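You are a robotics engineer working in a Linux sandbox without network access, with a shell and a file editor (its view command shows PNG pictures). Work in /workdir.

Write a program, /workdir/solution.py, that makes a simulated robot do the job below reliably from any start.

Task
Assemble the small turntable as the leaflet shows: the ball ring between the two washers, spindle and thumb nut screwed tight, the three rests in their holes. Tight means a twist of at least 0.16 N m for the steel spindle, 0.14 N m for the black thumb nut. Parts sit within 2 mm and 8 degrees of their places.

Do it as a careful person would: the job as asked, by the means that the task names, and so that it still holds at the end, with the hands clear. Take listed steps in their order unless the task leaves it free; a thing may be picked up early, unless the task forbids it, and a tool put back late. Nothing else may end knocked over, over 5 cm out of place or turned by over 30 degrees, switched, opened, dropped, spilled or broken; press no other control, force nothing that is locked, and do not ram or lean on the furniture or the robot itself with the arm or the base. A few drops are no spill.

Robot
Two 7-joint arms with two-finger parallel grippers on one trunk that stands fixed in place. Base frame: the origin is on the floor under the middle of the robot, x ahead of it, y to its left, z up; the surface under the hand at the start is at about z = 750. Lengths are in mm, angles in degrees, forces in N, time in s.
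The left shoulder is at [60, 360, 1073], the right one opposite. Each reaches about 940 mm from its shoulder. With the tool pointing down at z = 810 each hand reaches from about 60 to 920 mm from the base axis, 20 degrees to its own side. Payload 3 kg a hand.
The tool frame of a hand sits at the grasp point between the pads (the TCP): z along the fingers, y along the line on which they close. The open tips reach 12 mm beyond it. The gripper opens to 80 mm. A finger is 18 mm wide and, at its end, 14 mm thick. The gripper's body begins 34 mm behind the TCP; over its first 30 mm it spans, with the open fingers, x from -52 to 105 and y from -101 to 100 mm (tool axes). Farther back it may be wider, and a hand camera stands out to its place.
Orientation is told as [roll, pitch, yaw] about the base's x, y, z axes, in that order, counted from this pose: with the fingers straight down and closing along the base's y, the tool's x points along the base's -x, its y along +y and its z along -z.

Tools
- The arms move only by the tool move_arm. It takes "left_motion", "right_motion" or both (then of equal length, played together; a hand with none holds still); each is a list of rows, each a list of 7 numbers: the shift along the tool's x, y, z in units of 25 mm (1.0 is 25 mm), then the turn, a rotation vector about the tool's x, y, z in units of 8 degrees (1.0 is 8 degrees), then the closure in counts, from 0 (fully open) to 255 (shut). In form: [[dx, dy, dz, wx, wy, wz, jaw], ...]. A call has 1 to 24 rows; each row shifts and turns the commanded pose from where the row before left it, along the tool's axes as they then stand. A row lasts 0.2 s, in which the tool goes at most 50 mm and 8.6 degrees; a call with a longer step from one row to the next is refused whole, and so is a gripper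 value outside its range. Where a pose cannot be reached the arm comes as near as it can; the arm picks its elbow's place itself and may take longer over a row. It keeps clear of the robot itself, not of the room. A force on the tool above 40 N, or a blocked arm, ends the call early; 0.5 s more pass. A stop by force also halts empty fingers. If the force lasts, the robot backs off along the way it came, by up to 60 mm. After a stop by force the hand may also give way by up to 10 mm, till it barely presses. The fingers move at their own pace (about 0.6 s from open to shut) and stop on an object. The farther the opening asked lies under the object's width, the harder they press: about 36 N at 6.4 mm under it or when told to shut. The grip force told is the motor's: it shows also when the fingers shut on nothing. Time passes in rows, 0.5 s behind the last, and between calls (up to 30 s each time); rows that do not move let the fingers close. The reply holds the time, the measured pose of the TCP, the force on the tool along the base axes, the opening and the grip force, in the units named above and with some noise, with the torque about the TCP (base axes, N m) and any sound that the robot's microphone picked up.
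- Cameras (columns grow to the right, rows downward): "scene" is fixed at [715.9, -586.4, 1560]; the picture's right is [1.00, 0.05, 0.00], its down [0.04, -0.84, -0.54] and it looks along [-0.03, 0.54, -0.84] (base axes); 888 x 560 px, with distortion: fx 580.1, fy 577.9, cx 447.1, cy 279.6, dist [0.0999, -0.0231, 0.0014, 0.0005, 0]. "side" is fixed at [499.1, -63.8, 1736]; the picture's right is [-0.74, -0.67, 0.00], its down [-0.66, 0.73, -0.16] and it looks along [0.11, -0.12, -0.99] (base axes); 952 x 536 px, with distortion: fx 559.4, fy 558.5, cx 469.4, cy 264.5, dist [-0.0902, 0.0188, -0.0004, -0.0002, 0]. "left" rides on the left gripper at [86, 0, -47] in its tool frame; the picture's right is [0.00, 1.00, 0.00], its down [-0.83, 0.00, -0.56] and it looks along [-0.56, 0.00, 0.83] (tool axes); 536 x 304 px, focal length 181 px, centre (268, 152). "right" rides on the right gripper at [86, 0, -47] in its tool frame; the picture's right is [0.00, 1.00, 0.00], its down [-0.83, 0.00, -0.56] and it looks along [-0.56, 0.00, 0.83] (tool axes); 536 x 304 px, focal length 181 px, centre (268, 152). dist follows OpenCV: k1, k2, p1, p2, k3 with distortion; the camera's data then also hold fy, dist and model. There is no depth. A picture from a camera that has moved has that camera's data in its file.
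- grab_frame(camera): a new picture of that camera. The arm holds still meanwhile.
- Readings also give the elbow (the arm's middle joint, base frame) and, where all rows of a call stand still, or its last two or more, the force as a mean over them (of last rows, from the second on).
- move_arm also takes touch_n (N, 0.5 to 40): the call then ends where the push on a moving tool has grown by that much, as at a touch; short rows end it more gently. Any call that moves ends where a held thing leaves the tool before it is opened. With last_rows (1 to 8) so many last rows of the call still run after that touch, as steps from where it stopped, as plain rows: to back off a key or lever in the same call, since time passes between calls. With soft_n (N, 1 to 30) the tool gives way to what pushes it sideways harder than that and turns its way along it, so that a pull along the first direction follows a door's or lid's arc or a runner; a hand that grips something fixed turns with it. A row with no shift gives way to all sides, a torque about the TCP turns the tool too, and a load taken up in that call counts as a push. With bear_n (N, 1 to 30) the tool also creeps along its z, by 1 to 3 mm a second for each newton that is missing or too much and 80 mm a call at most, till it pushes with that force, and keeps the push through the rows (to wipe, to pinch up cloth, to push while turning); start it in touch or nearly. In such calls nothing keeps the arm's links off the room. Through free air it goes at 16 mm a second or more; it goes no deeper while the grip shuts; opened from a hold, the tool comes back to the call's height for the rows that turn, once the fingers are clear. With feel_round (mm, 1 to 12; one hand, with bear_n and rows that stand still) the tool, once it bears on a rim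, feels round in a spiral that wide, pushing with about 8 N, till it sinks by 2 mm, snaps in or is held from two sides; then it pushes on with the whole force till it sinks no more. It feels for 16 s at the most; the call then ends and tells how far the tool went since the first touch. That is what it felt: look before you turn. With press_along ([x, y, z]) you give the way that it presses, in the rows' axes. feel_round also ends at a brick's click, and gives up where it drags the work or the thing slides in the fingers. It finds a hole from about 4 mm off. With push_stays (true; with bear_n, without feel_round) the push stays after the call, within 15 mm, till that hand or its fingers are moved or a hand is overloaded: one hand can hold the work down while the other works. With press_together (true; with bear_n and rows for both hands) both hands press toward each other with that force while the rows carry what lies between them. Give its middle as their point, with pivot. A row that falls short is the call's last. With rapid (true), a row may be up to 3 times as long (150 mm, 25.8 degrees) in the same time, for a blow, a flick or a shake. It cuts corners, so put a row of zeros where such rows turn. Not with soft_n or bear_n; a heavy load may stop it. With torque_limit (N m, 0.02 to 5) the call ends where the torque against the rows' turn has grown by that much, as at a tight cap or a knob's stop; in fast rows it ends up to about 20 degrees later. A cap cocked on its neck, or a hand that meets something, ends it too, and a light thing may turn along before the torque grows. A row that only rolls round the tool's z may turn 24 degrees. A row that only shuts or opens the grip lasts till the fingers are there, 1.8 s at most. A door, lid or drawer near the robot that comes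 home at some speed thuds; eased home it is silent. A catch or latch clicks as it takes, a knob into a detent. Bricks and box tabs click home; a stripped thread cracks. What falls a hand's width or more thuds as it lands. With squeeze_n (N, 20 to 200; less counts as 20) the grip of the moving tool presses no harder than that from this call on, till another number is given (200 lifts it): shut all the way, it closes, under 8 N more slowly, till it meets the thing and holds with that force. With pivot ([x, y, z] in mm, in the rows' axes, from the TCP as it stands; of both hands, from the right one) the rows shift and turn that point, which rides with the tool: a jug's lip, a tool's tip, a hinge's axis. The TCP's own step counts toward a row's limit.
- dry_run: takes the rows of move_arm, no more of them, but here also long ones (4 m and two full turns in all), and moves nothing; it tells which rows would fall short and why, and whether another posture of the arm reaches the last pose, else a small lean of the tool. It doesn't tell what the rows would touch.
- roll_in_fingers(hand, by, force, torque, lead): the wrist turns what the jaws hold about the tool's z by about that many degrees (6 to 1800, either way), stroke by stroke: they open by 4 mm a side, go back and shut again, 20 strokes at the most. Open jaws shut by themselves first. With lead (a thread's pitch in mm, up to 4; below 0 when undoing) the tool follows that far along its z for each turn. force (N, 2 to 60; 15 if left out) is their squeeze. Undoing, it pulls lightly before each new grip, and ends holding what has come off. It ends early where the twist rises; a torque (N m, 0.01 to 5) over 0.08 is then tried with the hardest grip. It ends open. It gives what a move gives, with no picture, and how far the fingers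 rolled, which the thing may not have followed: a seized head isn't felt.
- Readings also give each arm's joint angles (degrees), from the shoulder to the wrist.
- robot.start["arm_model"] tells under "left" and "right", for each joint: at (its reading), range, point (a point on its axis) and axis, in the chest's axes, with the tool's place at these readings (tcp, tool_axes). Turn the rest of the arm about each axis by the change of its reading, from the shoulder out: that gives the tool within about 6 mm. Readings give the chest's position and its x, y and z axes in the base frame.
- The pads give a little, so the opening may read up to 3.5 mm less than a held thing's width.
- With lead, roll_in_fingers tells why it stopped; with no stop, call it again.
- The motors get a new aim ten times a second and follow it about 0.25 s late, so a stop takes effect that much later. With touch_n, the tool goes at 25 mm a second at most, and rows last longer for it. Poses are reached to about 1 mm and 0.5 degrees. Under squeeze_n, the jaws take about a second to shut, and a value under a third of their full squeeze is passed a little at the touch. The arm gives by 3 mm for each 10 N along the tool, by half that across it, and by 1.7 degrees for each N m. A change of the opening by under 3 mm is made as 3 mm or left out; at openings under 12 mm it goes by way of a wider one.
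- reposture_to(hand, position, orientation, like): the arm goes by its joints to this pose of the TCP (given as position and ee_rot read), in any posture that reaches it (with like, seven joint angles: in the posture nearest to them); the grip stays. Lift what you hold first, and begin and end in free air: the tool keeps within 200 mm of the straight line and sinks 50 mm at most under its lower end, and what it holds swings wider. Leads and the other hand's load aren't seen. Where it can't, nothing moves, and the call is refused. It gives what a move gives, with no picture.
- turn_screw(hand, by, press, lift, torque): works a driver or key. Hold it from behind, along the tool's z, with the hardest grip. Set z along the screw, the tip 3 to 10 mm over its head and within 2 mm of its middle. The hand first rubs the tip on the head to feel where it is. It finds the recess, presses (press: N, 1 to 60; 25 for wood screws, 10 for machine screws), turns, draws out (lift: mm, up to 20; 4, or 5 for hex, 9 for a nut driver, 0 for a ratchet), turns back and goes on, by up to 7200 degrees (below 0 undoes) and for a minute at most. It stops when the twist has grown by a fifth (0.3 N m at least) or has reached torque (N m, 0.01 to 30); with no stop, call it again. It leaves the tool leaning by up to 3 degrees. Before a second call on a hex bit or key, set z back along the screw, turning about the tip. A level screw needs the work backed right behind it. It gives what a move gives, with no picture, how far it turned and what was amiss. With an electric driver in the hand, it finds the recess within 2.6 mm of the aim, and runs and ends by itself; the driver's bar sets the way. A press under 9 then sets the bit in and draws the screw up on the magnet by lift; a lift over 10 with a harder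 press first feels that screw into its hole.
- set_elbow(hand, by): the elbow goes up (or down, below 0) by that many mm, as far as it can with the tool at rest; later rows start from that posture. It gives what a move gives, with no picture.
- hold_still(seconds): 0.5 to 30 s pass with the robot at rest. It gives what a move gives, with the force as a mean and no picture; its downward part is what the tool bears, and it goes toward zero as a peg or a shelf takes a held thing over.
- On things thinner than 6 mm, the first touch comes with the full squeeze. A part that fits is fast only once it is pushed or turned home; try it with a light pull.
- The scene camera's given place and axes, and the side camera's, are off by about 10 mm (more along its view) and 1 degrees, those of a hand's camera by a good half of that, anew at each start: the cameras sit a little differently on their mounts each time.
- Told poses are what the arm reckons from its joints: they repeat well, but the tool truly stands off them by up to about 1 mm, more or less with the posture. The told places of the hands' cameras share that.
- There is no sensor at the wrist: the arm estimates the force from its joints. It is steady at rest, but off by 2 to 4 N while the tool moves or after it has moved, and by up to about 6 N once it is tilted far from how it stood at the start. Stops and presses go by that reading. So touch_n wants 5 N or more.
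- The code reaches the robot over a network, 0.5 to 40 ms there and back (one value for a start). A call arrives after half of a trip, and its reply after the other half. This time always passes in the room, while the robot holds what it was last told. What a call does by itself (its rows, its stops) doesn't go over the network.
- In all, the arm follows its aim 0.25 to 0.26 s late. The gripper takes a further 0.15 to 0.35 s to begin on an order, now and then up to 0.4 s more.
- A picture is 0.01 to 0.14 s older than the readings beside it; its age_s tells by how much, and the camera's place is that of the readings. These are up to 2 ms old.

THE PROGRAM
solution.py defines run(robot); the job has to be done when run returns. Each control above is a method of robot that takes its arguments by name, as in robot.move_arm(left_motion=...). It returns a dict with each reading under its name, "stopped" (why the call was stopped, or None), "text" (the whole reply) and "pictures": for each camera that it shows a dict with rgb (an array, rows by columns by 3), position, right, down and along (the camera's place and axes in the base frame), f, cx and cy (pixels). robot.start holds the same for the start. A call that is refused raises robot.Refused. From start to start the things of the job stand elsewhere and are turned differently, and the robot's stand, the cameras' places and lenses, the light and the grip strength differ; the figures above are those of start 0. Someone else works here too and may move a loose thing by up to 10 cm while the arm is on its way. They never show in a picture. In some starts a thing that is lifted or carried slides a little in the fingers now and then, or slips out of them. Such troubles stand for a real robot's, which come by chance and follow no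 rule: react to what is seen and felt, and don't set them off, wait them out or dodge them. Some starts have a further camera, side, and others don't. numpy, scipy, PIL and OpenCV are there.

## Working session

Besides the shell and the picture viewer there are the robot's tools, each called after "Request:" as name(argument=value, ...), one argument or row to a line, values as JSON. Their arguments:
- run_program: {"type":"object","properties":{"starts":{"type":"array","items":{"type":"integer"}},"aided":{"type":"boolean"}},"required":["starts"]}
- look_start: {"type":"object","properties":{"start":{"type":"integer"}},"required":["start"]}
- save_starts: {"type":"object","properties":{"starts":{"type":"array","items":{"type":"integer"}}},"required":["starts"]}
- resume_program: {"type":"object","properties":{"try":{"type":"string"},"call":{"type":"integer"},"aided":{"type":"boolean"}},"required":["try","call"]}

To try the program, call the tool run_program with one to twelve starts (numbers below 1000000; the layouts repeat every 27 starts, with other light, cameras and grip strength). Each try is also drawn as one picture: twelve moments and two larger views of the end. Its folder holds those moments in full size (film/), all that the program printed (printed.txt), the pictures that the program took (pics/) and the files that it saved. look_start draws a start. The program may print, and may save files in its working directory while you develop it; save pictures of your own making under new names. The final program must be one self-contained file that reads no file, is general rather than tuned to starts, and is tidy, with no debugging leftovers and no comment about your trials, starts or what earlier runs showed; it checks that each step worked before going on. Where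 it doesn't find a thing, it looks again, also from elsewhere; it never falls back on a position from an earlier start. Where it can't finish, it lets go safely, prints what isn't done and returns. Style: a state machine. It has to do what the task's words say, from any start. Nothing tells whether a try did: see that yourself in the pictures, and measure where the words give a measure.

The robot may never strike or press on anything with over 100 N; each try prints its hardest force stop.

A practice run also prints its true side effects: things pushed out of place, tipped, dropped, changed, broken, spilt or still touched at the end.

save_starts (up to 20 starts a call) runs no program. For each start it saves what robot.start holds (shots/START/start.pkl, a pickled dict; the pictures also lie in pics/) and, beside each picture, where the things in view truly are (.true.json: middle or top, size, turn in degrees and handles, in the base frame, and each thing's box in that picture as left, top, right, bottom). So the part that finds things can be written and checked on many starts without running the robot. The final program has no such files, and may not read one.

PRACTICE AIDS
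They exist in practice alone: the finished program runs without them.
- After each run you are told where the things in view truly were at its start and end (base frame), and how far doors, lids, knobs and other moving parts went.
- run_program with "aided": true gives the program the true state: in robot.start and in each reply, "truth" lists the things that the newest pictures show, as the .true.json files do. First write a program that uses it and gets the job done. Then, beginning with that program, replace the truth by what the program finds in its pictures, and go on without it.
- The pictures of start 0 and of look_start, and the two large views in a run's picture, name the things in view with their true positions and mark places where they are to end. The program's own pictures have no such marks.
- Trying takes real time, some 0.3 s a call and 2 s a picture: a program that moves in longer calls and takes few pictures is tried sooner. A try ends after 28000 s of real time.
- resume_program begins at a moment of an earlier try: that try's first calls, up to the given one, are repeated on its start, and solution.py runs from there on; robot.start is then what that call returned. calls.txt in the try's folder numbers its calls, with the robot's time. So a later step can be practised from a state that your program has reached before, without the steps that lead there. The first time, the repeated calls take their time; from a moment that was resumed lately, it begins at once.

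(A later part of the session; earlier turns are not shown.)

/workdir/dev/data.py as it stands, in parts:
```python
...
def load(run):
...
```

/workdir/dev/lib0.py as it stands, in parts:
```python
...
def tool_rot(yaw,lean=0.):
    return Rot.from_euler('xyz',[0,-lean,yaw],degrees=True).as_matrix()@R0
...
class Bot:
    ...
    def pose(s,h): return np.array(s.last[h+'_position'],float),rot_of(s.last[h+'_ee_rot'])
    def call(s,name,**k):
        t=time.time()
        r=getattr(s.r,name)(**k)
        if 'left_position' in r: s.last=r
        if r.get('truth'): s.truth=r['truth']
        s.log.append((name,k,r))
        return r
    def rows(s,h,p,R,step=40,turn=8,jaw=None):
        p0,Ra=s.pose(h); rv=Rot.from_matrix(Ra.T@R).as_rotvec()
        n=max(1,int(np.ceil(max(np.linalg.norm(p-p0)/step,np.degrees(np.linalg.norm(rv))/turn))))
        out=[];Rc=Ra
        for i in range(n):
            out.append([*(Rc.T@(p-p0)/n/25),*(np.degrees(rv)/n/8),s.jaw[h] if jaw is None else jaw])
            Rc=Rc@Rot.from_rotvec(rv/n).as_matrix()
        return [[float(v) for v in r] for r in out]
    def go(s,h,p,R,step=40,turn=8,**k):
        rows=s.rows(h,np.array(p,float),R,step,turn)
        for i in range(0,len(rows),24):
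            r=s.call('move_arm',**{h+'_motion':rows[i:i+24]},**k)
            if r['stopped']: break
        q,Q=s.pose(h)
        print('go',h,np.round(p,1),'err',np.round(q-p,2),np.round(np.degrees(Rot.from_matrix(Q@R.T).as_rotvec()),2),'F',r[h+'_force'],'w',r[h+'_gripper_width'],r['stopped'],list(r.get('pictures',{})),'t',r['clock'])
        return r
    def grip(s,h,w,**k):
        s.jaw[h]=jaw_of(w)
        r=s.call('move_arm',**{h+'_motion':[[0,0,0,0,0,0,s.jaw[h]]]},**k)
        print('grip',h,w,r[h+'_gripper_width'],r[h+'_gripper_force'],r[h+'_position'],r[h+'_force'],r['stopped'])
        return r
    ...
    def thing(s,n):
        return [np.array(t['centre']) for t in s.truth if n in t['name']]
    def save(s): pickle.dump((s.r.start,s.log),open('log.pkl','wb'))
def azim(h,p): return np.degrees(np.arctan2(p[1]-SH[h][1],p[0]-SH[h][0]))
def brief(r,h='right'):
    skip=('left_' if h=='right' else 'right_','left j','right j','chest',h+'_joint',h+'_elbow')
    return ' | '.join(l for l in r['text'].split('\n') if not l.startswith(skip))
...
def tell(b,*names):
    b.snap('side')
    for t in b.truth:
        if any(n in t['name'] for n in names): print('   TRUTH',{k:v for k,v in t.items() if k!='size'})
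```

Request:
resume_program(
  try="006_start1",
  call=32,
  aided=true,
)

```text
start 1: the program ran to its end; ended at 299 s after 31 calls; force stops 0; side effects: none; picture: runs/007_start1/film.png
truly, at the start (base frame, mm): iron turntable foot middle [655.0, -88.0, 767.0], turned -42.0 degrees; steel washer middle [649.0, -271.0, 776.0], turned -49.0 degrees; brass ball ring middle [751.0, -181.0, 777.0], turned -49.0 degrees; steel washer middle [700.0, -226.0, 776.0], turned -49.0 degrees; turntable head middle [497.0, 9.0, 761.0], turned 136.0 degrees; red pot rest middle [756.0, -275.0, 777.0], turned -49.0 degrees; red pot rest middle [722.0, -305.0, 777.0], turned -49.0 degrees; red pot rest middle [687.0, -336.0, 777.0], turned -49.0 degrees; steel spindle middle [807.0, -230.0, 791.0], turned 131.0 degrees; black thumb nut middle [451.0, -173.0, 755.0], turned 111.0 degrees; small turntable leaflet middle [738.0, 155.0, 883.0], turned -49.0 degrees; parts holder middle [725.0, -254.0, 763.0], turned -49.0 degrees
truly, at the end (base frame, mm): iron turntable foot middle [646.0, -92.0, 767.0], turned -67.0 degrees; steel washer middle [649.0, -271.0, 776.0], turned -49.0 degrees; brass ball ring middle [751.0, -181.0, 777.0], turned -49.0 degrees; steel washer middle [700.0, -226.0, 776.0], turned -49.0 degrees; turntable head middle [497.0, 9.0, 761.0], turned 136.0 degrees; red pot rest middle [756.0, -275.0, 777.0], turned -49.0 degrees; red pot rest middle [722.0, -305.0, 777.0], turned -49.0 degrees; red pot rest middle [687.0, -336.0, 777.0], turned -49.0 degrees; steel spindle middle [646.0, -92.0, 809.0], turned -142.0 degrees; black thumb nut middle [451.0, -173.0, 755.0], turned 111.0 degrees; parts holder middle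 [725.0, -254.0, 763.0], turned -49.0 degrees; small turntable leaflet middle [738.0, 155.0, 883.0], turned -49.0 degrees
one
3 yaw 31.0 M [0.13, -0.13, -0.06] F [-1.13, -1.24, 0.44] 19.9 None None
3 yaw 28.4 M [-0.1, 0.03, 0.14] F [-0.06, 1.19, -0.19] 20.1 None None
3 yaw 25.5 M [-0.05, 0.15, 0.06] F [1.06, 1.22, -0.35] 19.8 None None
3 yaw 22.1 M [0.18, 0.25, 0.05] F [1.99, -1.06, -0.02] 20.1 None None
3 yaw 19.2 M [0.19, 0.11, -0.05] F [1.8, -0.13, -1.22] 19.8 None None
3 yaw 16.0 M [0.14, 0.01, 0.02] F [0.9, 0.4, 1.19] 20.3 None None
3 yaw 13.1 M [0.21, 0.05, -0.07] F [1.47, 0.3, 0.4] 20.2 None None
   TRUTH {'name': 'iron turntable foot', 'centre': [653.0, -91.0, 767.0], 'yaw': -44.0, 'tilt': 0, 'foot_top_z': [750.0, 784.0]}
   TRUTH {'name': 'steel spindle', 'centre': [653.0, -91.0, 809.0], 'yaw': -119.0, 'tilt': 0, 'foot_top_z': [775.0, 844.0]}
grip right 30 30.0 0.1 [653.2, -90.4, 820.2] [0.1, 0.3, -0.4] None
clock: 241.7 | right_position: [652.1, -88.9, 821.5] | right_ee_rot: [0.1, 0.5, 57.8] | right_force: [0.0, -1.1, 0.1] | right_mean force: [-0.09, -1.24, 0.18] | right_moment: [0.15, -0.09, -0.04] | right_gripper_width: 31.8 | right_gripper_force: 0.2 | fingers rolled: 123.0 | strokes: 4 | stopped: it turns too hard, or the strokes slip, at about 0.34 N m
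   TRUTH {'name': 'iron turntable foot', 'centre': [652.0, -89.0, 767.0], 'yaw': -47.0, 'tilt': 0, 'foot_top_z': [750.0, 784.0]}
   TRUTH {'name': 'steel spindle', 'centre': [652.0, -89.0, 809.0], 'yaw': -122.0, 'tilt': 0, 'foot_top_z': [775.0, 844.0]}
clock: 272.2 | right_position: [648.8, -89.8, 825.8] | right_ee_rot: [0.1, 0.4, 58.1] | right_force: [-2.0, 0.1, 0.2] | right_mean force: [-2.16, -0.54, -0.09] | right_moment: [0.1, -0.26, -0.16] | right_gripper_width: 31.4 | right_gripper_force: 0.0 | fingers rolled: 360.0 | strokes: 4
   TRUTH {'name': 'iron turntable foot', 'centre': [648.0, -91.0, 767.0], 'yaw': -58.0, 'tilt': 0, 'foot_top_z': [750.0, 784.0]}
   TRUTH {'name': 'steel spindle', 'centre': [648.0, -91.0, 809.0], 'yaw': -133.0, 'tilt': 0, 'foot_top_z': [775.0, 844.0]}
clock: 299.4 | right_position: [645.8, -91.2, 830.0] | right_ee_rot: [0.1, 0.8, 58.1] | right_force: [0.5, 0.3, -0.1] | right_mean force: [0.26, 0.08, -0.04] | right_moment: [0.09, -0.02, -0.05] | right_gripper_width: 31.8 | right_gripper_force: 0.1 | fingers rolled: 360.0 | strokes: 4
   TRUTH {'name': 'iron turntable foot', 'centre': [646.0, -92.0, 767.0], 'yaw': -67.0, 'tilt': 0, 'foot_top_z': [750.0, 784.0]}
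   TRUTH {'name': 'steel spindle', 'centre': [646.0, -92.0, 809.0], 'yaw': -142.0, 'tilt': 0, 'foot_top_z': [775.0, 844.0]}
```

```bash
cd /workdir; head -18 runs/007_start1/printed.txt | cut -c1-200
```

```text
2 yaw 51.0 M [-0.06, -0.05, -0.05] F [-1.01, 1.39, 1.32] 0.0 None None
2 yaw 48.8 M [-0.03, 0.12, -0.03] F [0.99, 1.53, 1.17] 0.0 None None
2 yaw 47.0 M [0.0, -0.15, -0.11] F [-0.73, 1.06, 0.54] 0.1 None None
2 yaw 45.0 M [0.06, 0.16, -0.02] F [0.39, 0.25, -0.39] 0.0 None None
grip right 0 20.0 20.4 [653.1, -90.7, 820.2] [0.0, 1.2, -0.2] None
   TRUTH {'name': 'iron turntable foot', 'centre': [653.0, -91.0, 767.0], 'yaw': -44.0, 'tilt': 0, 'foot_top_z': [750.0, 784.0]}
   TRUTH {'name': 'steel spindle', 'centre': [653.0, -91.0, 809.0], 'yaw': -117.0, 'tilt': 0, 'foot_top_z': [775.0, 844.0]}
1 yaw 44.4 M [-0.04, 0.08, 0.16] F [-0.03, 1.09, -0.65] 19.7 None None
1 yaw 43.2 M [0.05, -0.1, 0.11] F [0.95, 0.55, 0.52] 19.6 None None
1 yaw 42.1 M [0.08, -0.14, 0.19] F [0.02, -0.4, 0.64] 19.8 None None
1 yaw 41.3 M [0.27, 0.04, 0.12] F [1.55, -1.79, 2.38] 20.4 None None
1 yaw 40.2 M [0.14, 0.05, 0.1] F [1.31, -0.44, 0.41] 20.0 None None
1 yaw 39.0 M [0.15, 0.05, 0.11] F [1.12, -0.31, 0.75] 20.2 None None
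1 yaw 38.3 M [0.18, -0.08, 0.09] F [-0.72, -0.13, 0.04] 19.5 None None
1 yaw 37.0 M [0.07, 0.13, 0.08] F [1.48, 0.34, -0.59] 19.7 None None
   TRUTH {'name': 'iron turntable foot', 'centre': [653.0, -91.0, 767.0], 'yaw': -44.0, 'tilt': 0, 'foot_top_z': [750.0, 784.0]}
   TRUTH {'name': 'steel spindle', 'centre': [653.0, -91.0, 809.0], 'yaw': -117.0, 'tilt': 0, 'foot_top_z': [775.0, 844.0]}
3 yaw 34.1 M [0.17, -0.13, 0.04] F [-0.66, -1.99, -0.17] 20.1 None None
```

```bash
cd /workdir; cat > dev/ex6.py <<'E'
def run(robot):
    b=Bot(robot); h='right'
    p=b.thing('nut')[0]
    for hh in ['left','right']:
        b.grip(hh,0); r=b.call('hold_still',seconds=1); print('EMPTY',hh,r[hh+'_gripper_force']); b.grip(hh,50)
    R=tool_rot(azim(h,p)); b.go('left',[450,450,1090],tool_rot(0)); b.go(h,[p[0],p[1],900],R); b.go(h,[p[0],p[1],766],R)
    o=[]
    for k in [{},dict(squeeze_n=200),dict(squeeze_n=60),dict(squeeze_n=25)]:
        b.grip(h,0,**k); r=b.call('hold_still',seconds=1); o.append((r[h+'_gripper_force'],r[h+'_gripper_width'])); b.grip(h,50)
    b.grip(h,50,squeeze_n=200)
    for w in [26,24,21,15]:
        b.grip(h,w); r=b.call('hold_still',seconds=1); o.append((r[h+'_gripper_force'],r[h+'_gripper_width'])); b.grip(h,50)
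    b.go(h,[p[0],p[1],900],R)
    print('RES',o)
E
cat dev/lib0.py dev/ex6.py > solution.py
```

```text
(no output)
```

Request:
run_program(
  starts=[0,1],
  aided=true,
)

```text
start 0: the program ran to its end; ended at 50 s after 35 calls; force stops 0; side effects: none; picture: runs/008_start0/film.png
truly, at the start (base frame, mm): iron turntable foot middle [649.0, -69.0, 767.0], turned -65.0 degrees; steel washer middle [711.0, -266.0, 776.0], turned -32.0 degrees; brass ball ring middle [784.0, -151.0, 777.0], turned -32.0 degrees; steel washer middle [748.0, -209.0, 776.0], turned -32.0 degrees; turntable head middle [499.0, 68.0, 761.0], turned -60.0 degrees; red pot rest middle [816.0, -240.0, 777.0], turned -32.0 degrees; red pot rest middle [791.0, -279.0, 777.0], turned -32.0 degrees; red pot rest middle [766.0, -318.0, 777.0], turned -32.0 degrees; steel spindle middle [852.0, -183.0, 791.0], turned 148.0 degrees; black thumb nut middle [475.0, -189.0, 755.0], turned -68.0 degrees; small turntable leaflet middle [850.0, 74.0, 883.0], turned -39.0 degrees; parts holder middle [780.0, -229.0, 763.0], turned -32.0 degrees
truly, at the end (base frame, mm): iron turntable foot middle [649.0, -69.0, 767.0], turned -65.0 degrees; steel washer middle [711.0, -266.0, 776.0], turned -32.0 degrees; brass ball ring middle [784.0, -151.0, 777.0], turned -32.0 degrees; steel washer middle [748.0, -209.0, 776.0], turned -32.0 degrees; turntable head middle [499.0, 68.0, 761.0], turned -60.0 degrees; red pot rest middle [816.0, -240.0, 777.0], turned -32.0 degrees; red pot rest middle [791.0, -279.0, 777.0], turned -32.0 degrees; red pot rest middle [766.0, -318.0, 777.0], turned -32.0 degrees; steel spindle middle [852.0, -183.0, 791.0], turned 148.0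 degrees; black thumb nut middle [475.0, -189.0, 755.0], turned -68.0 degrees; parts holder middle [780.0, -229.0, 763.0], turned -32.0 degrees
grip left 0 0.0 28.2 [580.9, 115.8, 1046.0] [0.0, 0.1, 0.2] None
EMPTY left 27.5
grip left 50 49.5 0.1 [580.9, 115.8, 1046.0] [-0.1, -0.2, -0.1] None
grip right 0 0.0 24.8 [531.7, -323.7, 1096.4] [0.1, -0.1, 0.0] None
EMPTY right 25.5
grip right 50 49.7 0.1 [531.7, -323.7, 1096.4] [0.0, 0.0, 0.0] None
go left [ 450  450 1090] err [0.2 0.5 0.2] [-0.2 -0.1 -0. ] F [1.0, -0.7, 0.5] w 49.5 None [] t 11.3
go right [ 475. -189.  900.] err [-0.5  0.7  0.6] [-0.19 -0.08 -0.19] F [0.8, -1.3, 1.1] w 49.7 None [] t 13.3
go right [ 475. -189.  766.] err [0.5 0.4 0. ] [0.28 0.12 0.31] F [-0.9, -0.5, 0.2] w 49.7 None [] t 14.6
grip right 0 27.1 35.8 [474.6, -189.1, 765.4] [-0.3, -0.9, -0.5] None
grip right 50 49.9 0.0 [474.6, -189.1, 765.4] [-0.3, -0.9, -0.6] None
grip right 0 27.1 35.5 [474.6, -189.1, 765.4] [-0.2, -0.9, -0.5] None
grip right 50 49.9 0.1 [474.6, -189.1, 765.4] [-0.2, -0.8, -0.5] None
grip right 0 27.1 36.6 [474.6, -189.1, 765.4] [-0.3, -0.9, -0.5] None
grip right 50 49.9 0.0 [474.6, -189.1, 765.4] [-0.3, -0.9, -0.5] None
grip right 0 27.3 21.4 [474.6, -189.1, 765.4] [-0.3, -0.9, -0.5] None
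grip right 50 50.4 0.0 [474.6, -189.1, 765.4] [-0.2, -0.9, -0.5] None
grip right 50 50.4 0.0 [474.6, -189.1, 765.4] [-0.3, -0.8, -0.6] None
grip right 26 27.5 17.1 [474.6, -189.1, 765.4] [-0.2, -0.8, -0.5] None
grip right 50 50.4 0.1 [474.6, -189.1, 765.4] [-0.2, -0.8, -0.6] None
grip right 24 27.3 18.1 [474.6, -189.1, 765.3] [-0.3, -0.8, -0.5] None
grip right 50 50.4 0.2 [474.6, -189.1, 765.3] [-0.2, -0.8, -0.5] None
grip right 21 27.1 34.9 [474.6, -189.1, 765.3] [-0.2, -0.8, -0.5] None
grip right 50 49.9 0.0 [474.6, -189.1, 765.3] [-0.2, -0.8, -0.5] None
grip right 15 27.1 36.8 [474.6, -189.1, 765.3] [-0.2, -0.7, -0.5] None
grip right 50 49.9 0.0 [474.6, -189.1, 765.3] [-0.2, -0.8, -0.6] None
go right [ 475. -189.  900.] err [-0.3  0.2  0.4] [ 0.04 -0.09 -0.19] F [0.0, 0.3, -0.7] w 49.9 None [] t 49.5
RES [(36.0, 27.1), (36.2, 27.1), (36.0, 27.1), (21.1, 27.3), (17.8, 27.5), (18.2, 27.3), (35.2, 27.1), (36.2, 27.1)]

start 1: the program ran to its end; ended at 49 s after 35 calls; force stops 0; side effects: none; picture: runs/008_start1/film.png
truly, at the start (base frame, mm): iron turntable foot middle [655.0, -88.0, 767.0], turned -42.0 degrees; steel washer middle [649.0, -271.0, 776.0], turned -49.0 degrees; brass ball ring middle [751.0, -181.0, 777.0], turned -49.0 degrees; steel washer middle [700.0, -226.0, 776.0], turned -49.0 degrees; turntable head middle [497.0, 9.0, 761.0], turned 136.0 degrees; red pot rest middle [756.0, -275.0, 777.0], turned -49.0 degrees; red pot rest middle [722.0, -305.0, 777.0], turned -49.0 degrees; red pot rest middle [687.0, -336.0, 777.0], turned -49.0 degrees; steel spindle middle [807.0, -230.0, 791.0], turned 131.0 degrees; black thumb nut middle [451.0, -173.0, 755.0], turned 111.0 degrees; small turntable leaflet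 middle [738.0, 155.0, 883.0], turned -49.0 degrees; parts holder middle [725.0, -254.0, 763.0], turned -49.0 degrees
truly, at the end (base frame, mm): iron turntable foot middle [655.0, -88.0, 767.0], turned -42.0 degrees; steel washer middle [649.0, -271.0, 776.0], turned -49.0 degrees; brass ball ring middle [751.0, -181.0, 777.0], turned -49.0 degrees; steel washer middle [700.0, -226.0, 776.0], turned -49.0 degrees; turntable head middle [497.0, 9.0, 761.0], turned 136.0 degrees; red pot rest middle [756.0, -275.0, 777.0], turned -49.0 degrees; red pot rest middle [722.0, -305.0, 777.0], turned -49.0 degrees; red pot rest middle [687.0, -336.0, 777.0], turned -49.0 degrees; steel spindle middle [807.0, -230.0, 791.0], turned 131.0 degrees; black thumb nut middle [484.0, -125.0, 755.0], turned 125.0 degrees; parts holder middle [725.0, -254.0, 763.0], turned -49.0 degrees; small turntable leaflet middle [738.0, 155.0, 883.0], turned -49.0 degrees
grip left 0 0.0 15.5 [608.4, 123.7, 1072.3] [-0.2, -0.3, 0.1] None
EMPTY left 15.9
grip left 50 50.3 0.2 [608.4, 123.7, 1072.3] [-0.2, -0.3, 0.2] None
grip right 0 0.0 15.6 [566.9, -354.9, 1078.3] [-0.3, -0.1, 0.2] None
EMPTY right 16.0
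grip right 50 50.3 0.0 [566.9, -354.9, 1078.3] [0.2, -0.2, 0.1] None
go left [ 450  450 1090] err [ 0.8  0.  -0.2] [ 0.   0.  -0.1] F [0.4, 0.0, 1.2] w 50.3 None [] t 12.3
go right [ 451. -173.  900.] err [-0.9  0.2 -0.1] [-0.18  0.14 -0.06] F [0.2, -0.7, -1.3] w 50.3 None [] t 14.2
go right [ 451. -173.  766.] err [0.9 0.4 0.1] [ 0.09 -0.18 -0.16] F [-0.3, -0.2, -0.5] w 50.3 None [] t 15.6
grip right 0 0.0 14.7 [451.9, -172.6, 765.8] [-0.5, 0.9, -1.1] None
grip right 50 50.0 0.0 [451.9, -172.6, 765.8] [-0.2, 1.0, -1.2] None
grip right 0 0.0 14.4 [451.9, -172.6, 765.8] [-0.4, 1.1, -1.1] None
grip right 50 49.6 0.0 [451.9, -172.6, 765.8] [-0.4, 1.1, -1.0] None
grip right 0 0.0 15.6 [451.9, -172.6, 765.8] [-0.4, 1.2, -0.7] None
grip right 50 50.3 0.0 [451.9, -172.6, 765.8] [-0.3, 1.1, -1.0] None
grip right 0 0.0 14.1 [451.9, -172.6, 765.8] [-0.4, 1.2, -1.0] None
grip right 50 50.0 0.1 [451.9, -172.6, 765.8] [-0.4, 1.3, -1.0] None
grip right 50 50.0 0.0 [451.9, -172.6, 765.8] [-0.4, 0.9, -1.1] None
grip right 26 26.3 0.1 [451.9, -172.6, 765.8] [-0.4, 1.2, -1.1] None
grip right 50 50.0 0.0 [451.9, -172.6, 765.8] [-0.2, 1.1, -1.1] None
grip right 24 24.1 0.1 [451.9, -172.6, 765.8] [-0.3, 1.0, -1.1] None
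grip right 50 50.0 0.0 [451.9, -172.6, 765.8] [-0.2, 1.1, -0.9] None
grip right 21 21.1 0.0 [451.9, -172.6, 765.8] [0.0, 1.0, -1.2] None
grip right 50 50.0 0.0 [451.9, -172.6, 765.8] [-0.4, 1.1, -1.0] None
grip right 15 15.2 0.1 [451.9, -172.6, 765.8] [-0.3, 1.2, -1.1] None
grip right 50 50.0 0.1 [451.9, -172.6, 765.8] [-0.4, 1.2, -0.9] None
go right [ 451. -173.  900.] err [-0.2  0.   0.4] [0.09 0.04 0.34] F [-0.5, -1.1, -2.0] w 50.0 None [] t 49.4
RES [(14.6, 0.0), (14.6, 0.0), (16.1, 0.0), (13.9, 0.0), (0.0, 26.3), (0.1, 24.1), (0.0, 21.1), (0.0, 15.2)]
```

```bash
cd /workdir; cat > dev/ex5.py <<'E'
def run(robot):
    b=Bot(robot); h='right'
    def step(d,n,jaw):
        o=[]
        for i in range(n):
            r=b.call('move_arm',right_motion=[[*(np.array(d)/25),0,0,0,jaw],[0,0,0,0,0,0,jaw],[0,0,0,0,0,0,jaw]])
            print('pos',r['right_position'],'F',r['right_mean force'],r['right_gripper_force'],r['stopped'])
            if r['stopped']: break
    try:
        step([0,0,-8],1,155); b.grip(h,0)
        step([0,0,2],8,255); b.grip(h,30); p,R=b.pose(h); b.go(h,[p[0],p[1],820],R); b.grip(h,0)
        step([0,0,-3],5,255); tell(b,'foot','spindle'); step([0,0,3],5,255)
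        step([0,1.5,0],6,255); tell(b,'foot','spindle'); b.grip(h,30)
    finally: b.save()
E
cat dev/lib0.py dev/ex5.py > solution.py
```

```text
(no output)
```

Request:
resume_program(
  try="006_start1",
  call=32,
  aided=true,
)

```text
start 1: the program ran to its end; ended at 225 s after 32 calls; force stops 1, the hardest at 40 N; side effects: none; picture: runs/009_start1/film.png
truly, at the start (base frame, mm): iron turntable foot middle [655.0, -88.0, 767.0], turned -42.0 degrees; steel washer middle [649.0, -271.0, 776.0], turned -49.0 degrees; brass ball ring middle [751.0, -181.0, 777.0], turned -49.0 degrees; steel washer middle [700.0, -226.0, 776.0], turned -49.0 degrees; turntable head middle [497.0, 9.0, 761.0], turned 136.0 degrees; red pot rest middle [756.0, -275.0, 777.0], turned -49.0 degrees; red pot rest middle [722.0, -305.0, 777.0], turned -49.0 degrees; red pot rest middle [687.0, -336.0, 777.0], turned -49.0 degrees; steel spindle middle [807.0, -230.0, 791.0], turned 131.0 degrees; black thumb nut middle [451.0, -173.0, 755.0], turned 111.0 degrees; small turntable leaflet middle [738.0, 155.0, 883.0], turned -49.0 degrees; parts holder middle [725.0, -254.0, 763.0], turned -49.0 degrees
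truly, at the end (base frame, mm): iron turntable foot middle [646.0, -85.0, 767.0], turned -44.0 degrees; steel washer middle [649.0, -271.0, 776.0], turned -49.0 degrees; brass ball ring middle [751.0, -181.0, 777.0], turned -49.0 degrees; steel washer middle [700.0, -226.0, 776.0], turned -49.0 degrees; turntable head middle [497.0, 9.0, 761.0], turned 136.0 degrees; red pot rest middle [756.0, -275.0, 777.0], turned -49.0 degrees; red pot rest middle [722.0, -305.0, 777.0], turned -49.0 degrees; red pot rest middle [687.0, -336.0, 777.0], turned -49.0 degrees; steel spindle middle [646.0, -85.0, 809.0], turned -116.0 degrees; black thumb nut middle [451.0, -173.0, 755.0], turned 111.0 degrees; parts holder middle [725.0, -254.0, 763.0], turned -49.0 degrees; small turntable leaflet middle [738.0, 155.0, 883.0], turned -49.0 degrees; door lever middle [679.0, 695.0, 1021.0], turned to -0.0 degrees (shut 0.0, open 40.0)
truly, parts that move: door lever turns from 0 (shut) to 40 (open) degrees: -0 at the start, -0 to -0 on the way, -0 at the end
.1] F [0.14, 1.71, 0.45] 0.0 None
grip right 0 19.6 19.7 [653.1, -90.7, 828.1] [0.3, 1.3, 0.4] None
pos [653.1, -90.7, 828.1] F [-1.41, 0.49, 4.28] 20.3 None
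pos [653.2, -90.7, 828.0] F [-2.97, -0.37, 8.28] 20.4 None
pos [653.2, -90.7, 828.0] F [-4.6, -1.21, 12.2] 19.7 None
pos [653.2, -90.7, 828.0] F [-6.53, -2.15, 16.19] 19.6 None
pos [653.2, -90.4, 827.3] F [-6.8, -2.93, 18.56] 19.5 None
pos [653.3, -90.1, 826.5] F [-7.5, -4.02, 19.74] 19.9 None
pos [653.3, -90.1, 826.5] F [-8.17, -3.32, 22.79] 20.2 None
pos [653.4, -90.0, 826.5] F [-9.91, -4.19, 26.76] 19.6 None
grip right 30 29.6 0.0 [653.3, -90.1, 826.4] [0.5, 0.2, -0.3] None
go right [653.3 -90.1 820. ] err [ -0.6  -0.5 -11.5] [-0.29  0.6   0.1 ] F [1.6, 0.0, 1.0] w 29.6 stopped in row 1 (right hand): the force on the tool passed its limit at 40 N (the readings are from after the stop); the commanded pose is now the measured one [] t 204.5
grip right 0 19.6 19.4 [652.9, -90.8, 808.6] [2.8, 0.6, 1.4] None
pos [652.9, -90.8, 808.6] F [4.89, 1.85, -4.54] 19.8 None
pos [652.5, -90.9, 808.6] F [6.24, 2.56, -9.73] 20.3 None
pos [652.6, -91.1, 810.6] F [0.68, 0.76, -19.38] 20.1 None
pos [652.9, -91.0, 820.2] F [0.52, 0.41, -19.97] 20.2 None
pos [652.9, -91.4, 822.6] F [0.27, 0.86, -19.04] 20.0 None
   TRUTH {'name': 'iron turntable foot', 'centre': [653.0, -91.0, 781.0], 'yaw': -44.0, 'tilt': 0, 'foot_top_z': [764.0, 798.0]}
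   TRUTH {'name': 'steel spindle', 'centre': [653.0, -91.0, 823.0], 'yaw': -116.0, 'tilt': 0, 'foot_top_z': [789.0, 858.0]}
pos [653.4, -91.4, 820.3] F [-0.28, -0.49, -19.49] 20.1 None
pos [653.2, -91.4, 817.3] F [-0.05, -0.59, -18.56] 19.9 None
pos [653.1, -91.6, 814.0] F [-0.18, -0.26, -18.04] 19.6 None
pos [653.0, -91.8, 811.2] F [0.99, 1.1, -18.74] 20.0 None
pos [653.0, -91.0, 808.7] F [-1.4, 0.96, -16.61] 19.7 None
pos [651.5, -90.1, 808.9] F [0.03, -0.79, -17.47] 20.4 None
pos [650.7, -89.8, 808.5] F [0.96, 0.53, -18.18] 20.1 None
pos [649.0, -88.3, 809.0] F [1.76, -1.23, -17.85] 20.3 None
pos [648.4, -87.2, 808.8] F [0.07, -0.59, -17.59] 20.1 None
pos [647.5, -87.0, 808.9] F [-0.1, -0.22, -16.55] 19.5 None
pos [645.7, -85.6, 808.9] F [0.02, 0.32, -17.69] 19.9 None
   TRUTH {'name': 'iron turntable foot', 'centre': [646.0, -85.0, 767.0], 'yaw': -43.0, 'tilt': 0, 'foot_top_z': [750.0, 784.0]}
   TRUTH {'name': 'steel spindle', 'centre': [646.0, -85.0, 809.0], 'yaw': -116.0, 'tilt': 0, 'foot_top_z': [775.0, 844.0]}
grip right 30 29.6 0.0 [645.9, -85.5, 809.3] [1.7, 1.0, -1.5] None
```

```bash
cd /workdir; cat > dev/truth.py <<'E'
import json,numpy as np
def truth(s):
    th={}
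    for c in ['scene','side','left','right']:
        try: t=json.load(open(f'/workdir/shots/{s}/pics/000_{c}.true.json'))
        except: continue
        for x in t['things']: th[(x['name'],tuple(x['centre']))]=x
    o={}
    for (n,c),x in sorted(th.items()): o.setdefault(n.split()[-1],[]).append(np.r_[c,x['yaw']])
    return o
E
cat > dev/an4.py <<'E'
from truth import *
SH={'L':np.array([60,360]),'R':np.array([60,-360])}
loc=[]
for s in range(27):
    T=truth(s);o=f'{s:2d} '
    for n in ['foot','head','nut','spindle','ring']:
        p=T[n][0][:2];o+=f"| {n} R{np.linalg.norm(p-SH['R']):.0f} L{np.linalg.norm(p-SH['L']):.0f} "
        if 'leaflet' in T:
            l=T['leaflet'][0];a=np.radians(l[3]);u=np.array([np.cos(a),np.sin(a)]);v=np.array([-u[1],u[0]]);d=p-l[:2]
            o+=f"lf{np.hypot(max(0,abs(d@u)-210),max(0,-d@v-96)):.0f} "
    o+=f"| rests R{max(np.linalg.norm(p[:2]-SH['R']) for p in T['rest']):.0f}"
    print(o)
    if 'holder' in T:
        l=T['holder'][0];a=np.radians(l[3]);M=np.array([[np.cos(a),np.sin(a)],[-np.sin(a),np.cos(a)]])
        loc.append([M@(p[:2]-l[:2]) for n in ['spindle','ring','washer','rest'] for p in sorted(T[n],key=lambda p:(M@p[:2])[1])])
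print(np.mean(loc,0).round(1),np.std(loc,0).max())
E
python3 dev/an4.py
```

```text
 0 | foot R657 L729 lf142 | head R613 L527 lf142 | nut R449 L688 lf344 | spindle R812 L960 lf102 | ring R754 L886 lf120 | rests R765
 1 | foot R654 L745 lf126 | head R572 L561 lf182 | nut R433 L661 lf336 | spindle R758 L952 lf164 | ring R714 L878 lf126 | rests R701
 2 | foot R759 L609 | head R802 L470 | nut R638 L566 | spindle R864 L845 | ring R807 L772 | rests R816
 3 | foot R614 L579 lf317 | head R789 L542 lf142 | nut R552 L454 lf380 | spindle R793 L895 lf229 | ring R797 L839 lf185 | rests R726
 4 | foot R717 L794 lf159 | head R687 L581 lf157 | nut R552 L620 lf274 | spindle R857 L1020 lf137 | ring R802 L945 lf150 | rests R808
 5 | foot R609 L635 lf308 | head R733 L478 lf150 | nut R569 L439 lf314 | spindle R825 L913 lf220 | ring R805 L845 lf186 | rests R758
 6 | foot R602 L643 lf316 | head R758 L491 lf150 | nut R552 L518 lf335 | spindle R852 L876 lf147 | ring R792 L803 lf177 | rests R806
 7 | foot R730 L741 lf103 | head R552 L700 lf287 | nut R520 L557 lf297 | spindle R848 L956 lf109 | ring R785 L884 lf99 | rests R808
 8 | foot R782 L676 | head R739 L478 | nut R570 L564 | spindle R853 L869 | ring R818 L796 | rests R790
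 9 | foot R786 L660 lf129 | head R703 L451 lf249 | nut R621 L655 lf293 | spindle R819 L871 lf158 | ring R786 L798 lf140 | rests R757
10 | foot R704 L666 lf141 | head R612 L442 lf253 | nut R568 L695 lf304 | spindle R766 L876 lf207 | ring R715 L801 lf211 | rests R712
11 | foot R709 L583 lf143 | head R787 L445 lf172 | nut R569 L518 lf284 | spindle R786 L804 lf98 | ring R723 L737 lf149 | rests R746
12 | foot R761 L698 lf137 | head R586 L443 lf302 | nut R562 L631 lf335 | spindle R801 L905 lf201 | ring R763 L831 lf183 | rests R740
13 | foot R709 L680 lf124 | head R686 L491 lf162 | nut R574 L699 lf276 | spindle R798 L888 lf101 | ring R739 L815 lf135 | rests R750
14 | foot R569 L721 lf255 | head R608 L544 lf134 | nut R454 L562 lf292 | spindle R787 L962 lf191 | ring R726 L889 lf201 | rests R744
15 | foot R718 L675 | head R732 L500 | nut R569 L600 | spindle R820 L914 | ring R776 L839 | rests R762
16 | foot R677 L707 lf134 | head R519 L487 lf241 | nut R565 L726 lf267 | spindle R767 L963 lf208 | ring R729 L890 lf191 | rests R706
17 | foot R551 L441 lf321 | head R725 L504 lf143 | nut R540 L673 lf340 | spindle R857 L898 lf61 | ring R804 L823 lf94 | rests R805
18 | foot R715 L674 lf185 | head R728 L503 lf198 | nut R577 L491 lf336 | spindle R790 L915 lf155 | ring R755 L841 lf169 | rests R727
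19 | foot R792 L671 lf149 | head R661 L450 lf297 | nut R684 L695 lf264 | spindle R828 L859 lf151 | ring R771 L785 lf188 | rests R777
20 | foot R436 L882 lf134 | head R366 L666 lf250 | nut R284 L842 lf294 | spindle R541 L1144 lf160 | ring R507 L1080 lf146 | rests R479
21 | foot R632 L679 lf144 | head R506 L490 lf265 | nut R508 L768 lf307 | spindle R781 L957 lf141 | ring R724 L884 lf121 | rests R733
22 | foot R781 L670 lf139 | head R650 L438 lf286 | nut R661 L677 lf265 | spindle R798 L864 lf198 | ring R767 L792 lf179 | rests R734
23 | foot R731 L629 lf171 | head R767 L452 lf161 | nut R554 L455 lf359 | spindle R827 L868 lf117 | ring R769 L795 lf158 | rests R780
24 | foot R669 L711 lf188 | head R649 L512 lf162 | nut R544 L685 lf313 | spindle R816 L949 lf155 | ring R769 L873 lf160 | rests R761
25 | foot R599 L687 lf208 | head R603 L483 lf238 | nut R457 L694 lf355 | spindle R733 L941 lf126 | ring R693 L866 lf142 | rests R673
26 | foot R635 L726 lf191 | head R663 L531 lf142 | nut R472 L606 lf336 | spindle R797 L1002 lf203 | ring R774 L934 lf142 | rests R731
[[ 36.2  77.8]
 [-38.1  67.8]
 [-38.2 -68.2]
 [-38.1  -0.1]
 [ 35.8 -82.3]
 [ 35.9 -36.1]
 [ 35.9   9.7]] 0.6156378845285785
```

```bash
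cd /workdir; cat > dev/ex7.py <<'E'
def run(robot):
    b=Bot(robot); h='right'
    u=np.array([np.cos(np.radians(-5)),np.sin(np.radians(-5))]); S=SH[h][:2]
    for flip in [0,1]:
        for lean in [0,10,20,30]:
            R=tool_rot(-5+180*flip,lean*(1-2*flip))
            if flip and lean==0: b.go(h,[*(S+u*650),950],tool_rot(85))
            b.go(h,[*(S+u*650),950],R)
            for z in [785,850,950]:
                lo,hi=650,1000
                for i in range(7):
                    m=(lo+hi)/2; t=robot.dry_run(right_motion=b.rows(h,np.array([*(S+u*m),z]),R,step=60,turn=50))['text']
                    if 'short' in t: hi=m; tt=t
                    else: lo=m; ok=t
                print('RES',flip,lean,z,lo,tt[24:150])
            if lean in(0,20):
                r=b.go(h,[*(S+u*(lo-5)),950],R); print('RES',r['right_joint angles'],r['right_elbow'])
                r=b.go(h,[*(S+u*(lo+15)),950],R); print('RES',r['right_joint angles'],r['right_elbow'],brief(r))
                b.go(h,[*(S+u*650),950],R)
    print(ok)
E
cat dev/lib0.py dev/ex7.py > solution.py
```

```text
(no output)
```

Request:
run_program(
  starts=[2],
)

```text
start 2: the program ran to its end; ended at 40 s after 189 calls; force stops 0; side effects: none; picture: runs/010_start2/film.png
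truly, at the start (base frame, mm): iron turntable foot middle [629.0, 142.0, 767.0], turned -44.0 degrees; steel washer middle [715.0, -89.0, 776.0], turned -20.0 degrees; brass ball ring middle [762.0, 39.0, 777.0], turned -20.0 degrees; steel washer middle [738.0, -25.0, 776.0], turned -20.0 degrees; turntable head middle [525.0, 294.0, 761.0], turned -123.0 degrees; red pot rest middle [811.0, -41.0, 777.0], turned -20.0 degrees; red pot rest middle [795.0, -85.0, 777.0], turned -20.0 degrees; red pot rest middle [779.0, -128.0, 777.0], turned -20.0 degrees; steel spindle middle [835.0, 22.0, 791.0], turned 160.0 degrees; black thumb nut middle [540.0, 60.0, 755.0], turned -3.0 degrees; parts holder middle [774.0, -38.0, 763.0], turned -20.0 degrees
truly, at the end (base frame, mm): iron turntable foot middle [629.0, 142.0, 767.0], turned -44.0 degrees; steel washer middle [715.0, -89.0, 776.0], turned -20.0 degrees; brass ball ring middle [762.0, 39.0, 777.0], turned -20.0 degrees; steel washer middle [738.0, -25.0, 776.0], turned -20.0 degrees; turntable head middle [525.0, 294.0, 761.0], turned -123.0 degrees; red pot rest middle [811.0, -41.0, 777.0], turned -20.0 degrees; red pot rest middle [795.0, -85.0, 777.0], turned -20.0 degrees; red pot rest middle [779.0, -128.0, 777.0], turned -20.0 degrees; steel spindle middle [835.0, 22.0, 791.0], turned 160.0 degrees; black thumb nut middle [540.0, 60.0, 755.0], turned -3.0 degrees; parts holder middle [774.0, -38.0, 763.0], turned -20.0 degrees
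.21 0.18 0.03] F [0.0, -1.5, -1.1] w 79.9 None [] t 31.3
RES 1 10 785 835.9375 ort: row 5 (row 5: the arm is stretched; short by 4.0 mm and 0.0 degrees; no clear posture reaches the last pose from here; it
RES 1 10 850 844.140625 ort: row 4 (row 4: the arm is stretched; short by 7.0 mm and 0.0 degrees; no clear posture reaches the last pose from here; it
RES 1 10 950 838.671875 ort: row 4 (row 4: the arm is stretched; short by 3.0 mm and 0.0 degrees; no clear posture reaches the last pose from here; it
go right [ 707.5 -416.7  950. ] err [0.07 0.15 0.3 ] [-0.08  0.11 -0.03] F [0.6, -1.2, -2.5] w 79.9 None [] t 32.6
RES 1 20 785 863.28125 ort: row 5 (row 5: the arm is stretched; short by 5.0 mm and 0.0 degrees; no clear posture reaches the last pose from here)
RES 1 20 850 871.484375 ort: row 5 (row 5: the arm is stretched; short by 5.0 mm and 0.0 degrees; no clear posture reaches the last pose from here)
RES 1 20 950 874.21875 ort: row 4 (row 4: the arm is stretched; short by 5.0 mm and 0.0 degrees; no clear posture reaches the last pose from here; it
go right [ 925.9 -435.8  950. ] err [-0.21  0.16  1.7 ] [-0.09  0.01  0.07] F [-0.5, -1.9, -1.3] w 79.9 None [] t 35.6
RES [-13.6, 68.8, 24.4, 35.3, -25.4, 58.7, -173.7] [381.0, -403.1, 1117.1]
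go right [ 945.8 -437.5  950. ] err [-17.14   1.5    2.1 ] [-0.03 -0.3   0.1 ] F [-2.3, -2.1, -1.6] w 79.9 None [] t 36.5
RES [-10.9, 72.8, 21.6, 26.9, -22.3, 61.8, -175.8] [384.1, -391.8, 1093.0] clock: 36.5 | right_position: [928.7, -436.0, 952.1] | right_ee_rot: [0.0, 20.3, 175.1] | right_force: [-2.3, -2.1, -1.6] | right_moment: [0.32, -0.46, -0.12] | right_gripper_width: 79.9 | right_gripper_force: 0.1 | right hand out of reach, approached as far as the arm can: row 1 (row 1: the arm is stretched; short by 17.0 mm and 0.0 degrees)
go right [ 707.5 -416.7  950. ] err [-0.33 -2.05 -1.3 ] [-0.12 -0.29  0.17] F [0.5, -1.3, -2.2] w 79.9 None [] t 38.7
go right [ 707.5 -416.7  950. ] err [0.47 1.05 0.9 ] [-0.07  0.21 -0.35] F [-0.8, -2.0, -1.4] w 79.9 None [] t 39.7
RES 1 30 785 885.15625 ort: row 5 (row 5: the arm is stretched; short by 6.0 mm and 0.0 degrees; no clear posture reaches the last pose from here)
RES 1 30 850 896.09375 ort: row 5 (row 5: the arm is stretched; short by 6.0 mm and 0.0 degrees; no clear posture reaches the last pose from here)
RES 1 30 950 901.5625 ort: row 5 (row 5: the arm is stretched; short by 6.0 mm and 0.0 degrees; no clear posture reaches the last pose from here)
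every row is in reach
```

```bash
cd /workdir; cut -c1-420 runs/010_start2/printed.txt | grep -v "^go right \[707"
```

```text
go right [ 707.5 -416.7  950. ] err [-0.13 -0.25  0.  ] [ 0.23  0.28 -0.1 ] F [-0.8, -1.5, -0.8] w 79.9 None [] t 2.6
RES 0 0 785 803.125 ort: row 4 (row 4: the arm is stretched; short by 4.0 mm and 0.0 degrees; no clear posture reaches the last pose from here; it
RES 0 0 850 808.59375 ort: row 4 (row 4: the arm is stretched; short by 5.0 mm and 0.0 degrees; no clear posture reaches the last pose from here; it
RES 0 0 950 805.859375 ort: row 3 (row 3: the arm is stretched; short by 5.0 mm and 0.0 degrees; no clear posture reaches the last pose from here; it
go right [ 857.8 -429.8  950. ] err [-0.51  1.3   1.5 ] [-0.03 -0.3   0.  ] F [0.4, -0.3, -0.3] w 79.9 None [] t 4.5
RES [-2.5, 63.1, -6.4, 36.9, 5.8, 79.9, -1.4] [378.0, -383.0, 1143.0]
go right [ 877.7 -431.5  950. ] err [-17.54   2.54   0.  ] [-0.02 -0.2  -0.  ] F [0.0, -1.3, -2.4] w 79.9 None [] t 5.4
RES [-3.4, 69.7, -6.0, 25.0, 5.7, 85.2, -0.9] [384.1, -388.1, 1106.0] clock: 5.4 | right_position: [860.2, -429.0, 950.0] | right_ee_rot: [0.0, -0.2, -5.0] | right_force: [0.0, -1.3, -2.4] | right_moment: [0.34, -0.12, -0.19] | right_gripper_width: 79.9 | right_gripper_force: 0.0 | right hand out of reach, approached as far as the arm can: row 1 (row 1: the arm is stretched; short by 18.0 mm and 0.0 degrees)
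go right [ 707.5 -416.7  950. ] err [ 0.07 -1.35  0.  ] [-0.03 -0.3   0.  ] F [-1.3, -1.7, -0.7] w 79.9 None [] t 8.1
go right [ 707.5 -416.7  950. ] err [ 0.57  0.85 -0.4 ] [-0.15  0.52 -0.03] F [0.4, -2.7, -1.0] w 79.9 None [] t 9.2
RES 0 10 785 835.9375 ort: row 5 (row 5: the arm is stretched; short by 4.0 mm and 0.0 degrees; no clear posture reaches the last pose from here; it
RES 0 10 850 844.140625 ort: row 4 (row 4: the arm is stretched; short by 6.0 mm and 0.0 degrees; no clear posture reaches the last pose from here; it
RES 0 10 950 841.40625 ort: row 4 (row 4: the arm is stretched; short by 5.0 mm and 0.0 degrees; no clear posture reaches the last pose from here; it
go right [ 707.5 -416.7  950. ] err [-0.03  0.25  0.6 ] [ 0.18 -0.12  0.37] F [-2.0, -0.6, 0.1] w 79.9 None [] t 10.5
RES 0 20 785 863.28125 ort: row 5 (row 5: the arm is stretched; short by 5.0 mm and 0.0 degrees; no clear posture reaches the last pose from here)
RES 0 20 850 871.484375 ort: row 5 (row 5: the arm is stretched; short by 4.0 mm and 0.0 degrees; no clear posture reaches the last pose from here)
RES 0 20 950 874.21875 ort: row 4 (row 4: the arm is stretched; short by 5.0 mm and 0.0 degrees; no clear posture reaches the last pose from here; it
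go right [ 925.9 -435.8  950. ] err [-0.71 -1.34  0.5 ] [-0.28  0.02 -0.1 ] F [1.0, -1.2, -1.2] w 79.9 None [] t 12.8
RES [-3.8, 66.5, -3.3, 36.9, 3.0, 56.6, -0.8] [382.0, -386.0, 1123.1]
go right [ 945.8 -437.5  950. ] err [-17.64   0.4   -0.1 ] [-0.29 -0.08 -0.  ] F [0.7, -1.9, -1.1] w 79.9 None [] t 13.6
RES [-4.0, 70.1, -3.2, 30.5, 3.0, 59.3, -0.6] [384.0, -386.9, 1103.0] clock: 13.6 | right_position: [928.2, -437.1, 949.9] | right_ee_rot: [-0.3, -20.1, -4.9] | right_force: [0.7, -1.9, -1.1] | right_moment: [0.26, -0.17, -0.06] | right_gripper_width: 79.9 | right_gripper_force: 0.1 | right hand out of reach, approached as far as the arm can: row 1 (row 1: the arm is stretched; short by 18.0 mm and 0.0 degrees)
go right [ 707.5 -416.7  950. ] err [-0.13  1.25 -0.2 ] [ 0.15 -0.42 -0.13] F [-0.8, -0.4, -1.9] w 79.9 None [] t 15.7
go right [ 707.5 -416.7  950. ] err [-0.63 -0.25  0.4 ] [-0.15  0.31 -0.1 ] F [-1.6, -2.2, -1.9] w 79.9 None [] t 16.7
RES 0 30 785 882.421875 ort: row 5 (row 5: the arm is stretched; short by 3.0 mm and 0.0 degrees; no clear posture reaches the last pose from here)
RES 0 30 850 893.359375 ort: row 5 (row 5: the arm is stretched; short by 4.0 mm and 0.0 degrees; no clear posture reaches the last pose from here)
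RES 0 30 950 898.828125 ort: row 5 (row 5: the arm is stretched; short by 4.0 mm and 0.0 degrees; no clear posture reaches the last pose from here)
go right [ 707.5 -416.7  950. ] err [ 0.57 -0.55  0.1 ] [0.32 0.17 0.  ] F [0.0, -2.3, -1.3] w 79.9 None [] t 20.0
go right [ 707.5 -416.7  950. ] err [-0.93  0.35  0.8 ] [-0.12 -0.19 -0.1 ] F [-0.5, -2.8, -0.1] w 79.9 None [] t 23.6
RES 1 0 785 805.859375 ort: row 4 (row 4: the arm is stretched; short by 7.0 mm and 0.0 degrees; no clear posture reaches the last pose from here; it
RES 1 0 850 808.59375 ort: row 4 (row 4: the arm is stretched; short by 5.0 mm and 0.0 degrees; no clear posture reaches the last pose from here; it
RES 1 0 950 803.125 ort: row 3 (row 3: the arm is stretched; short by 4.0 mm and 0.0 degrees; no clear posture reaches the last pose from here; it
go right [ 855.1 -429.6  950. ] err [ 0.11 -0.24 -0.2 ] [-0.11 -0.09 -0.1 ] F [-1.8, -1.5, -1.5] w 79.9 None [] t 26.3
RES [-14.7, 63.7, 25.2, 39.1, -22.9, 80.2, -173.8] [375.0, -406.1, 1146.2]
go right [ 875.  -431.3  950. ] err [-16.41   1.5   -0.2 ] [-0.21 -0.08 -0.  ] F [0.4, -2.3, -2.0] w 79.9 None [] t 27.2
RES [-12.9, 67.2, 24.8, 32.2, -23.1, 83.2, -174.9] [380.0, -397.8, 1126.0] clock: 27.2 | right_position: [858.6, -429.8, 949.8] | right_ee_rot: [0.2, 0.1, 175.0] | right_force: [0.4, -2.3, -2.0] | right_moment: [0.36, 0.08, -0.14] | right_gripper_width: 79.9 | right_gripper_force: 0.0 | right hand out of reach, approached as far as the arm can: row 1 (row 1: the arm is stretched; short by 17.0 mm and 0.0 degrees)
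go right [ 707.5 -416.7  950. ] err [ 0.67  0.25 -0.8 ] [ 0.11  0.09 -0.  ] F [-0.7, -1.5, -0.8] w 79.9 None [] t 29.6
go right [ 707.5 -416.7  950. ] err [-0.83 -0.05 -0.1 ] [0.21 0.18 0.03] F [0.0, -1.5, -1.1] w 79.9 None [] t 31.3
RES 1 10 785 835.9375 ort: row 5 (row 5: the arm is stretched; short by 4.0 mm and 0.0 degrees; no clear posture reaches the last pose from here; it
RES 1 10 850 844.140625 ort: row 4 (row 4: the arm is stretched; short by 7.0 mm and 0.0 degrees; no clear posture reaches the last pose from here; it
RES 1 10 950 838.671875 ort: row 4 (row 4: the arm is stretched; short by 3.0 mm and 0.0 degrees; no clear posture reaches the last pose from here; it
go right [ 707.5 -416.7  950. ] err [0.07 0.15 0.3 ] [-0.08  0.11 -0.03] F [0.6, -1.2, -2.5] w 79.9 None [] t 32.6
RES 1 20 785 863.28125 ort: row 5 (row 5: the arm is stretched; short by 5.0 mm and 0.0 degrees; no clear posture reaches the last pose from here)
RES 1 20 850 871.484375 ort: row 5 (row 5: the arm is stretched; short by 5.0 mm and 0.0 degrees; no clear posture reaches the last pose from here)
RES 1 20 950 874.21875 ort: row 4 (row 4: the arm is stretched; short by 5.0 mm and 0.0 degrees; no clear posture reaches the last pose from here; it
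go right [ 925.9 -435.8  950. ] err [-0.21  0.16  1.7 ] [-0.09  0.01  0.07] F [-0.5, -1.9, -1.3] w 79.9 None [] t 35.6
RES [-13.6, 68.8, 24.4, 35.3, -25.4, 58.7, -173.7] [381.0, -403.1, 1117.1]
go right [ 945.8 -437.5  950. ] err [-17.14   1.5    2.1 ] [-0.03 -0.3   0.1 ] F [-2.3, -2.1, -1.6] w 79.9 None [] t 36.5
RES [-10.9, 72.8, 21.6, 26.9, -22.3, 61.8, -175.8] [384.1, -391.8, 1093.0] clock: 36.5 | right_position: [928.7, -436.0, 952.1] | right_ee_rot: [0.0, 20.3, 175.1] | right_force: [-2.3, -2.1, -1.6] | right_moment: [0.32, -0.46, -0.12] | right_gripper_width: 79.9 | right_gripper_force: 0.1 | right hand out of reach, approached as far as the arm can: row 1 (row 1: the arm is stretched; short by 17.0 mm and 0.0 degrees)
go right [ 707.5 -416.7  950. ] err [-0.33 -2.05 -1.3 ] [-0.12 -0.29  0.17] F [0.5, -1.3, -2.2] w 79.9 None [] t 38.7
go right [ 707.5 -416.7  950. ] err [0.47 1.05 0.9 ] [-0.07  0.21 -0.35] F [-0.8, -2.0, -1.4] w 79.9 None [] t 39.7
RES 1 30 785 885.15625 ort: row 5 (row 5: the arm is stretched; short by 6.0 mm and 0.0 degrees; no clear posture reaches the last pose from here)
RES 1 30 850 896.09375 ort: row 5 (row 5: the arm is stretched; short by 6.0 mm and 0.0 degrees; no clear posture reaches the last pose from here)
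RES 1 30 950 901.5625 ort: row 5 (row 5: the arm is stretched; short by 6.0 mm and 0.0 degrees; no clear posture reaches the last pose from here)
every row is in reach
```

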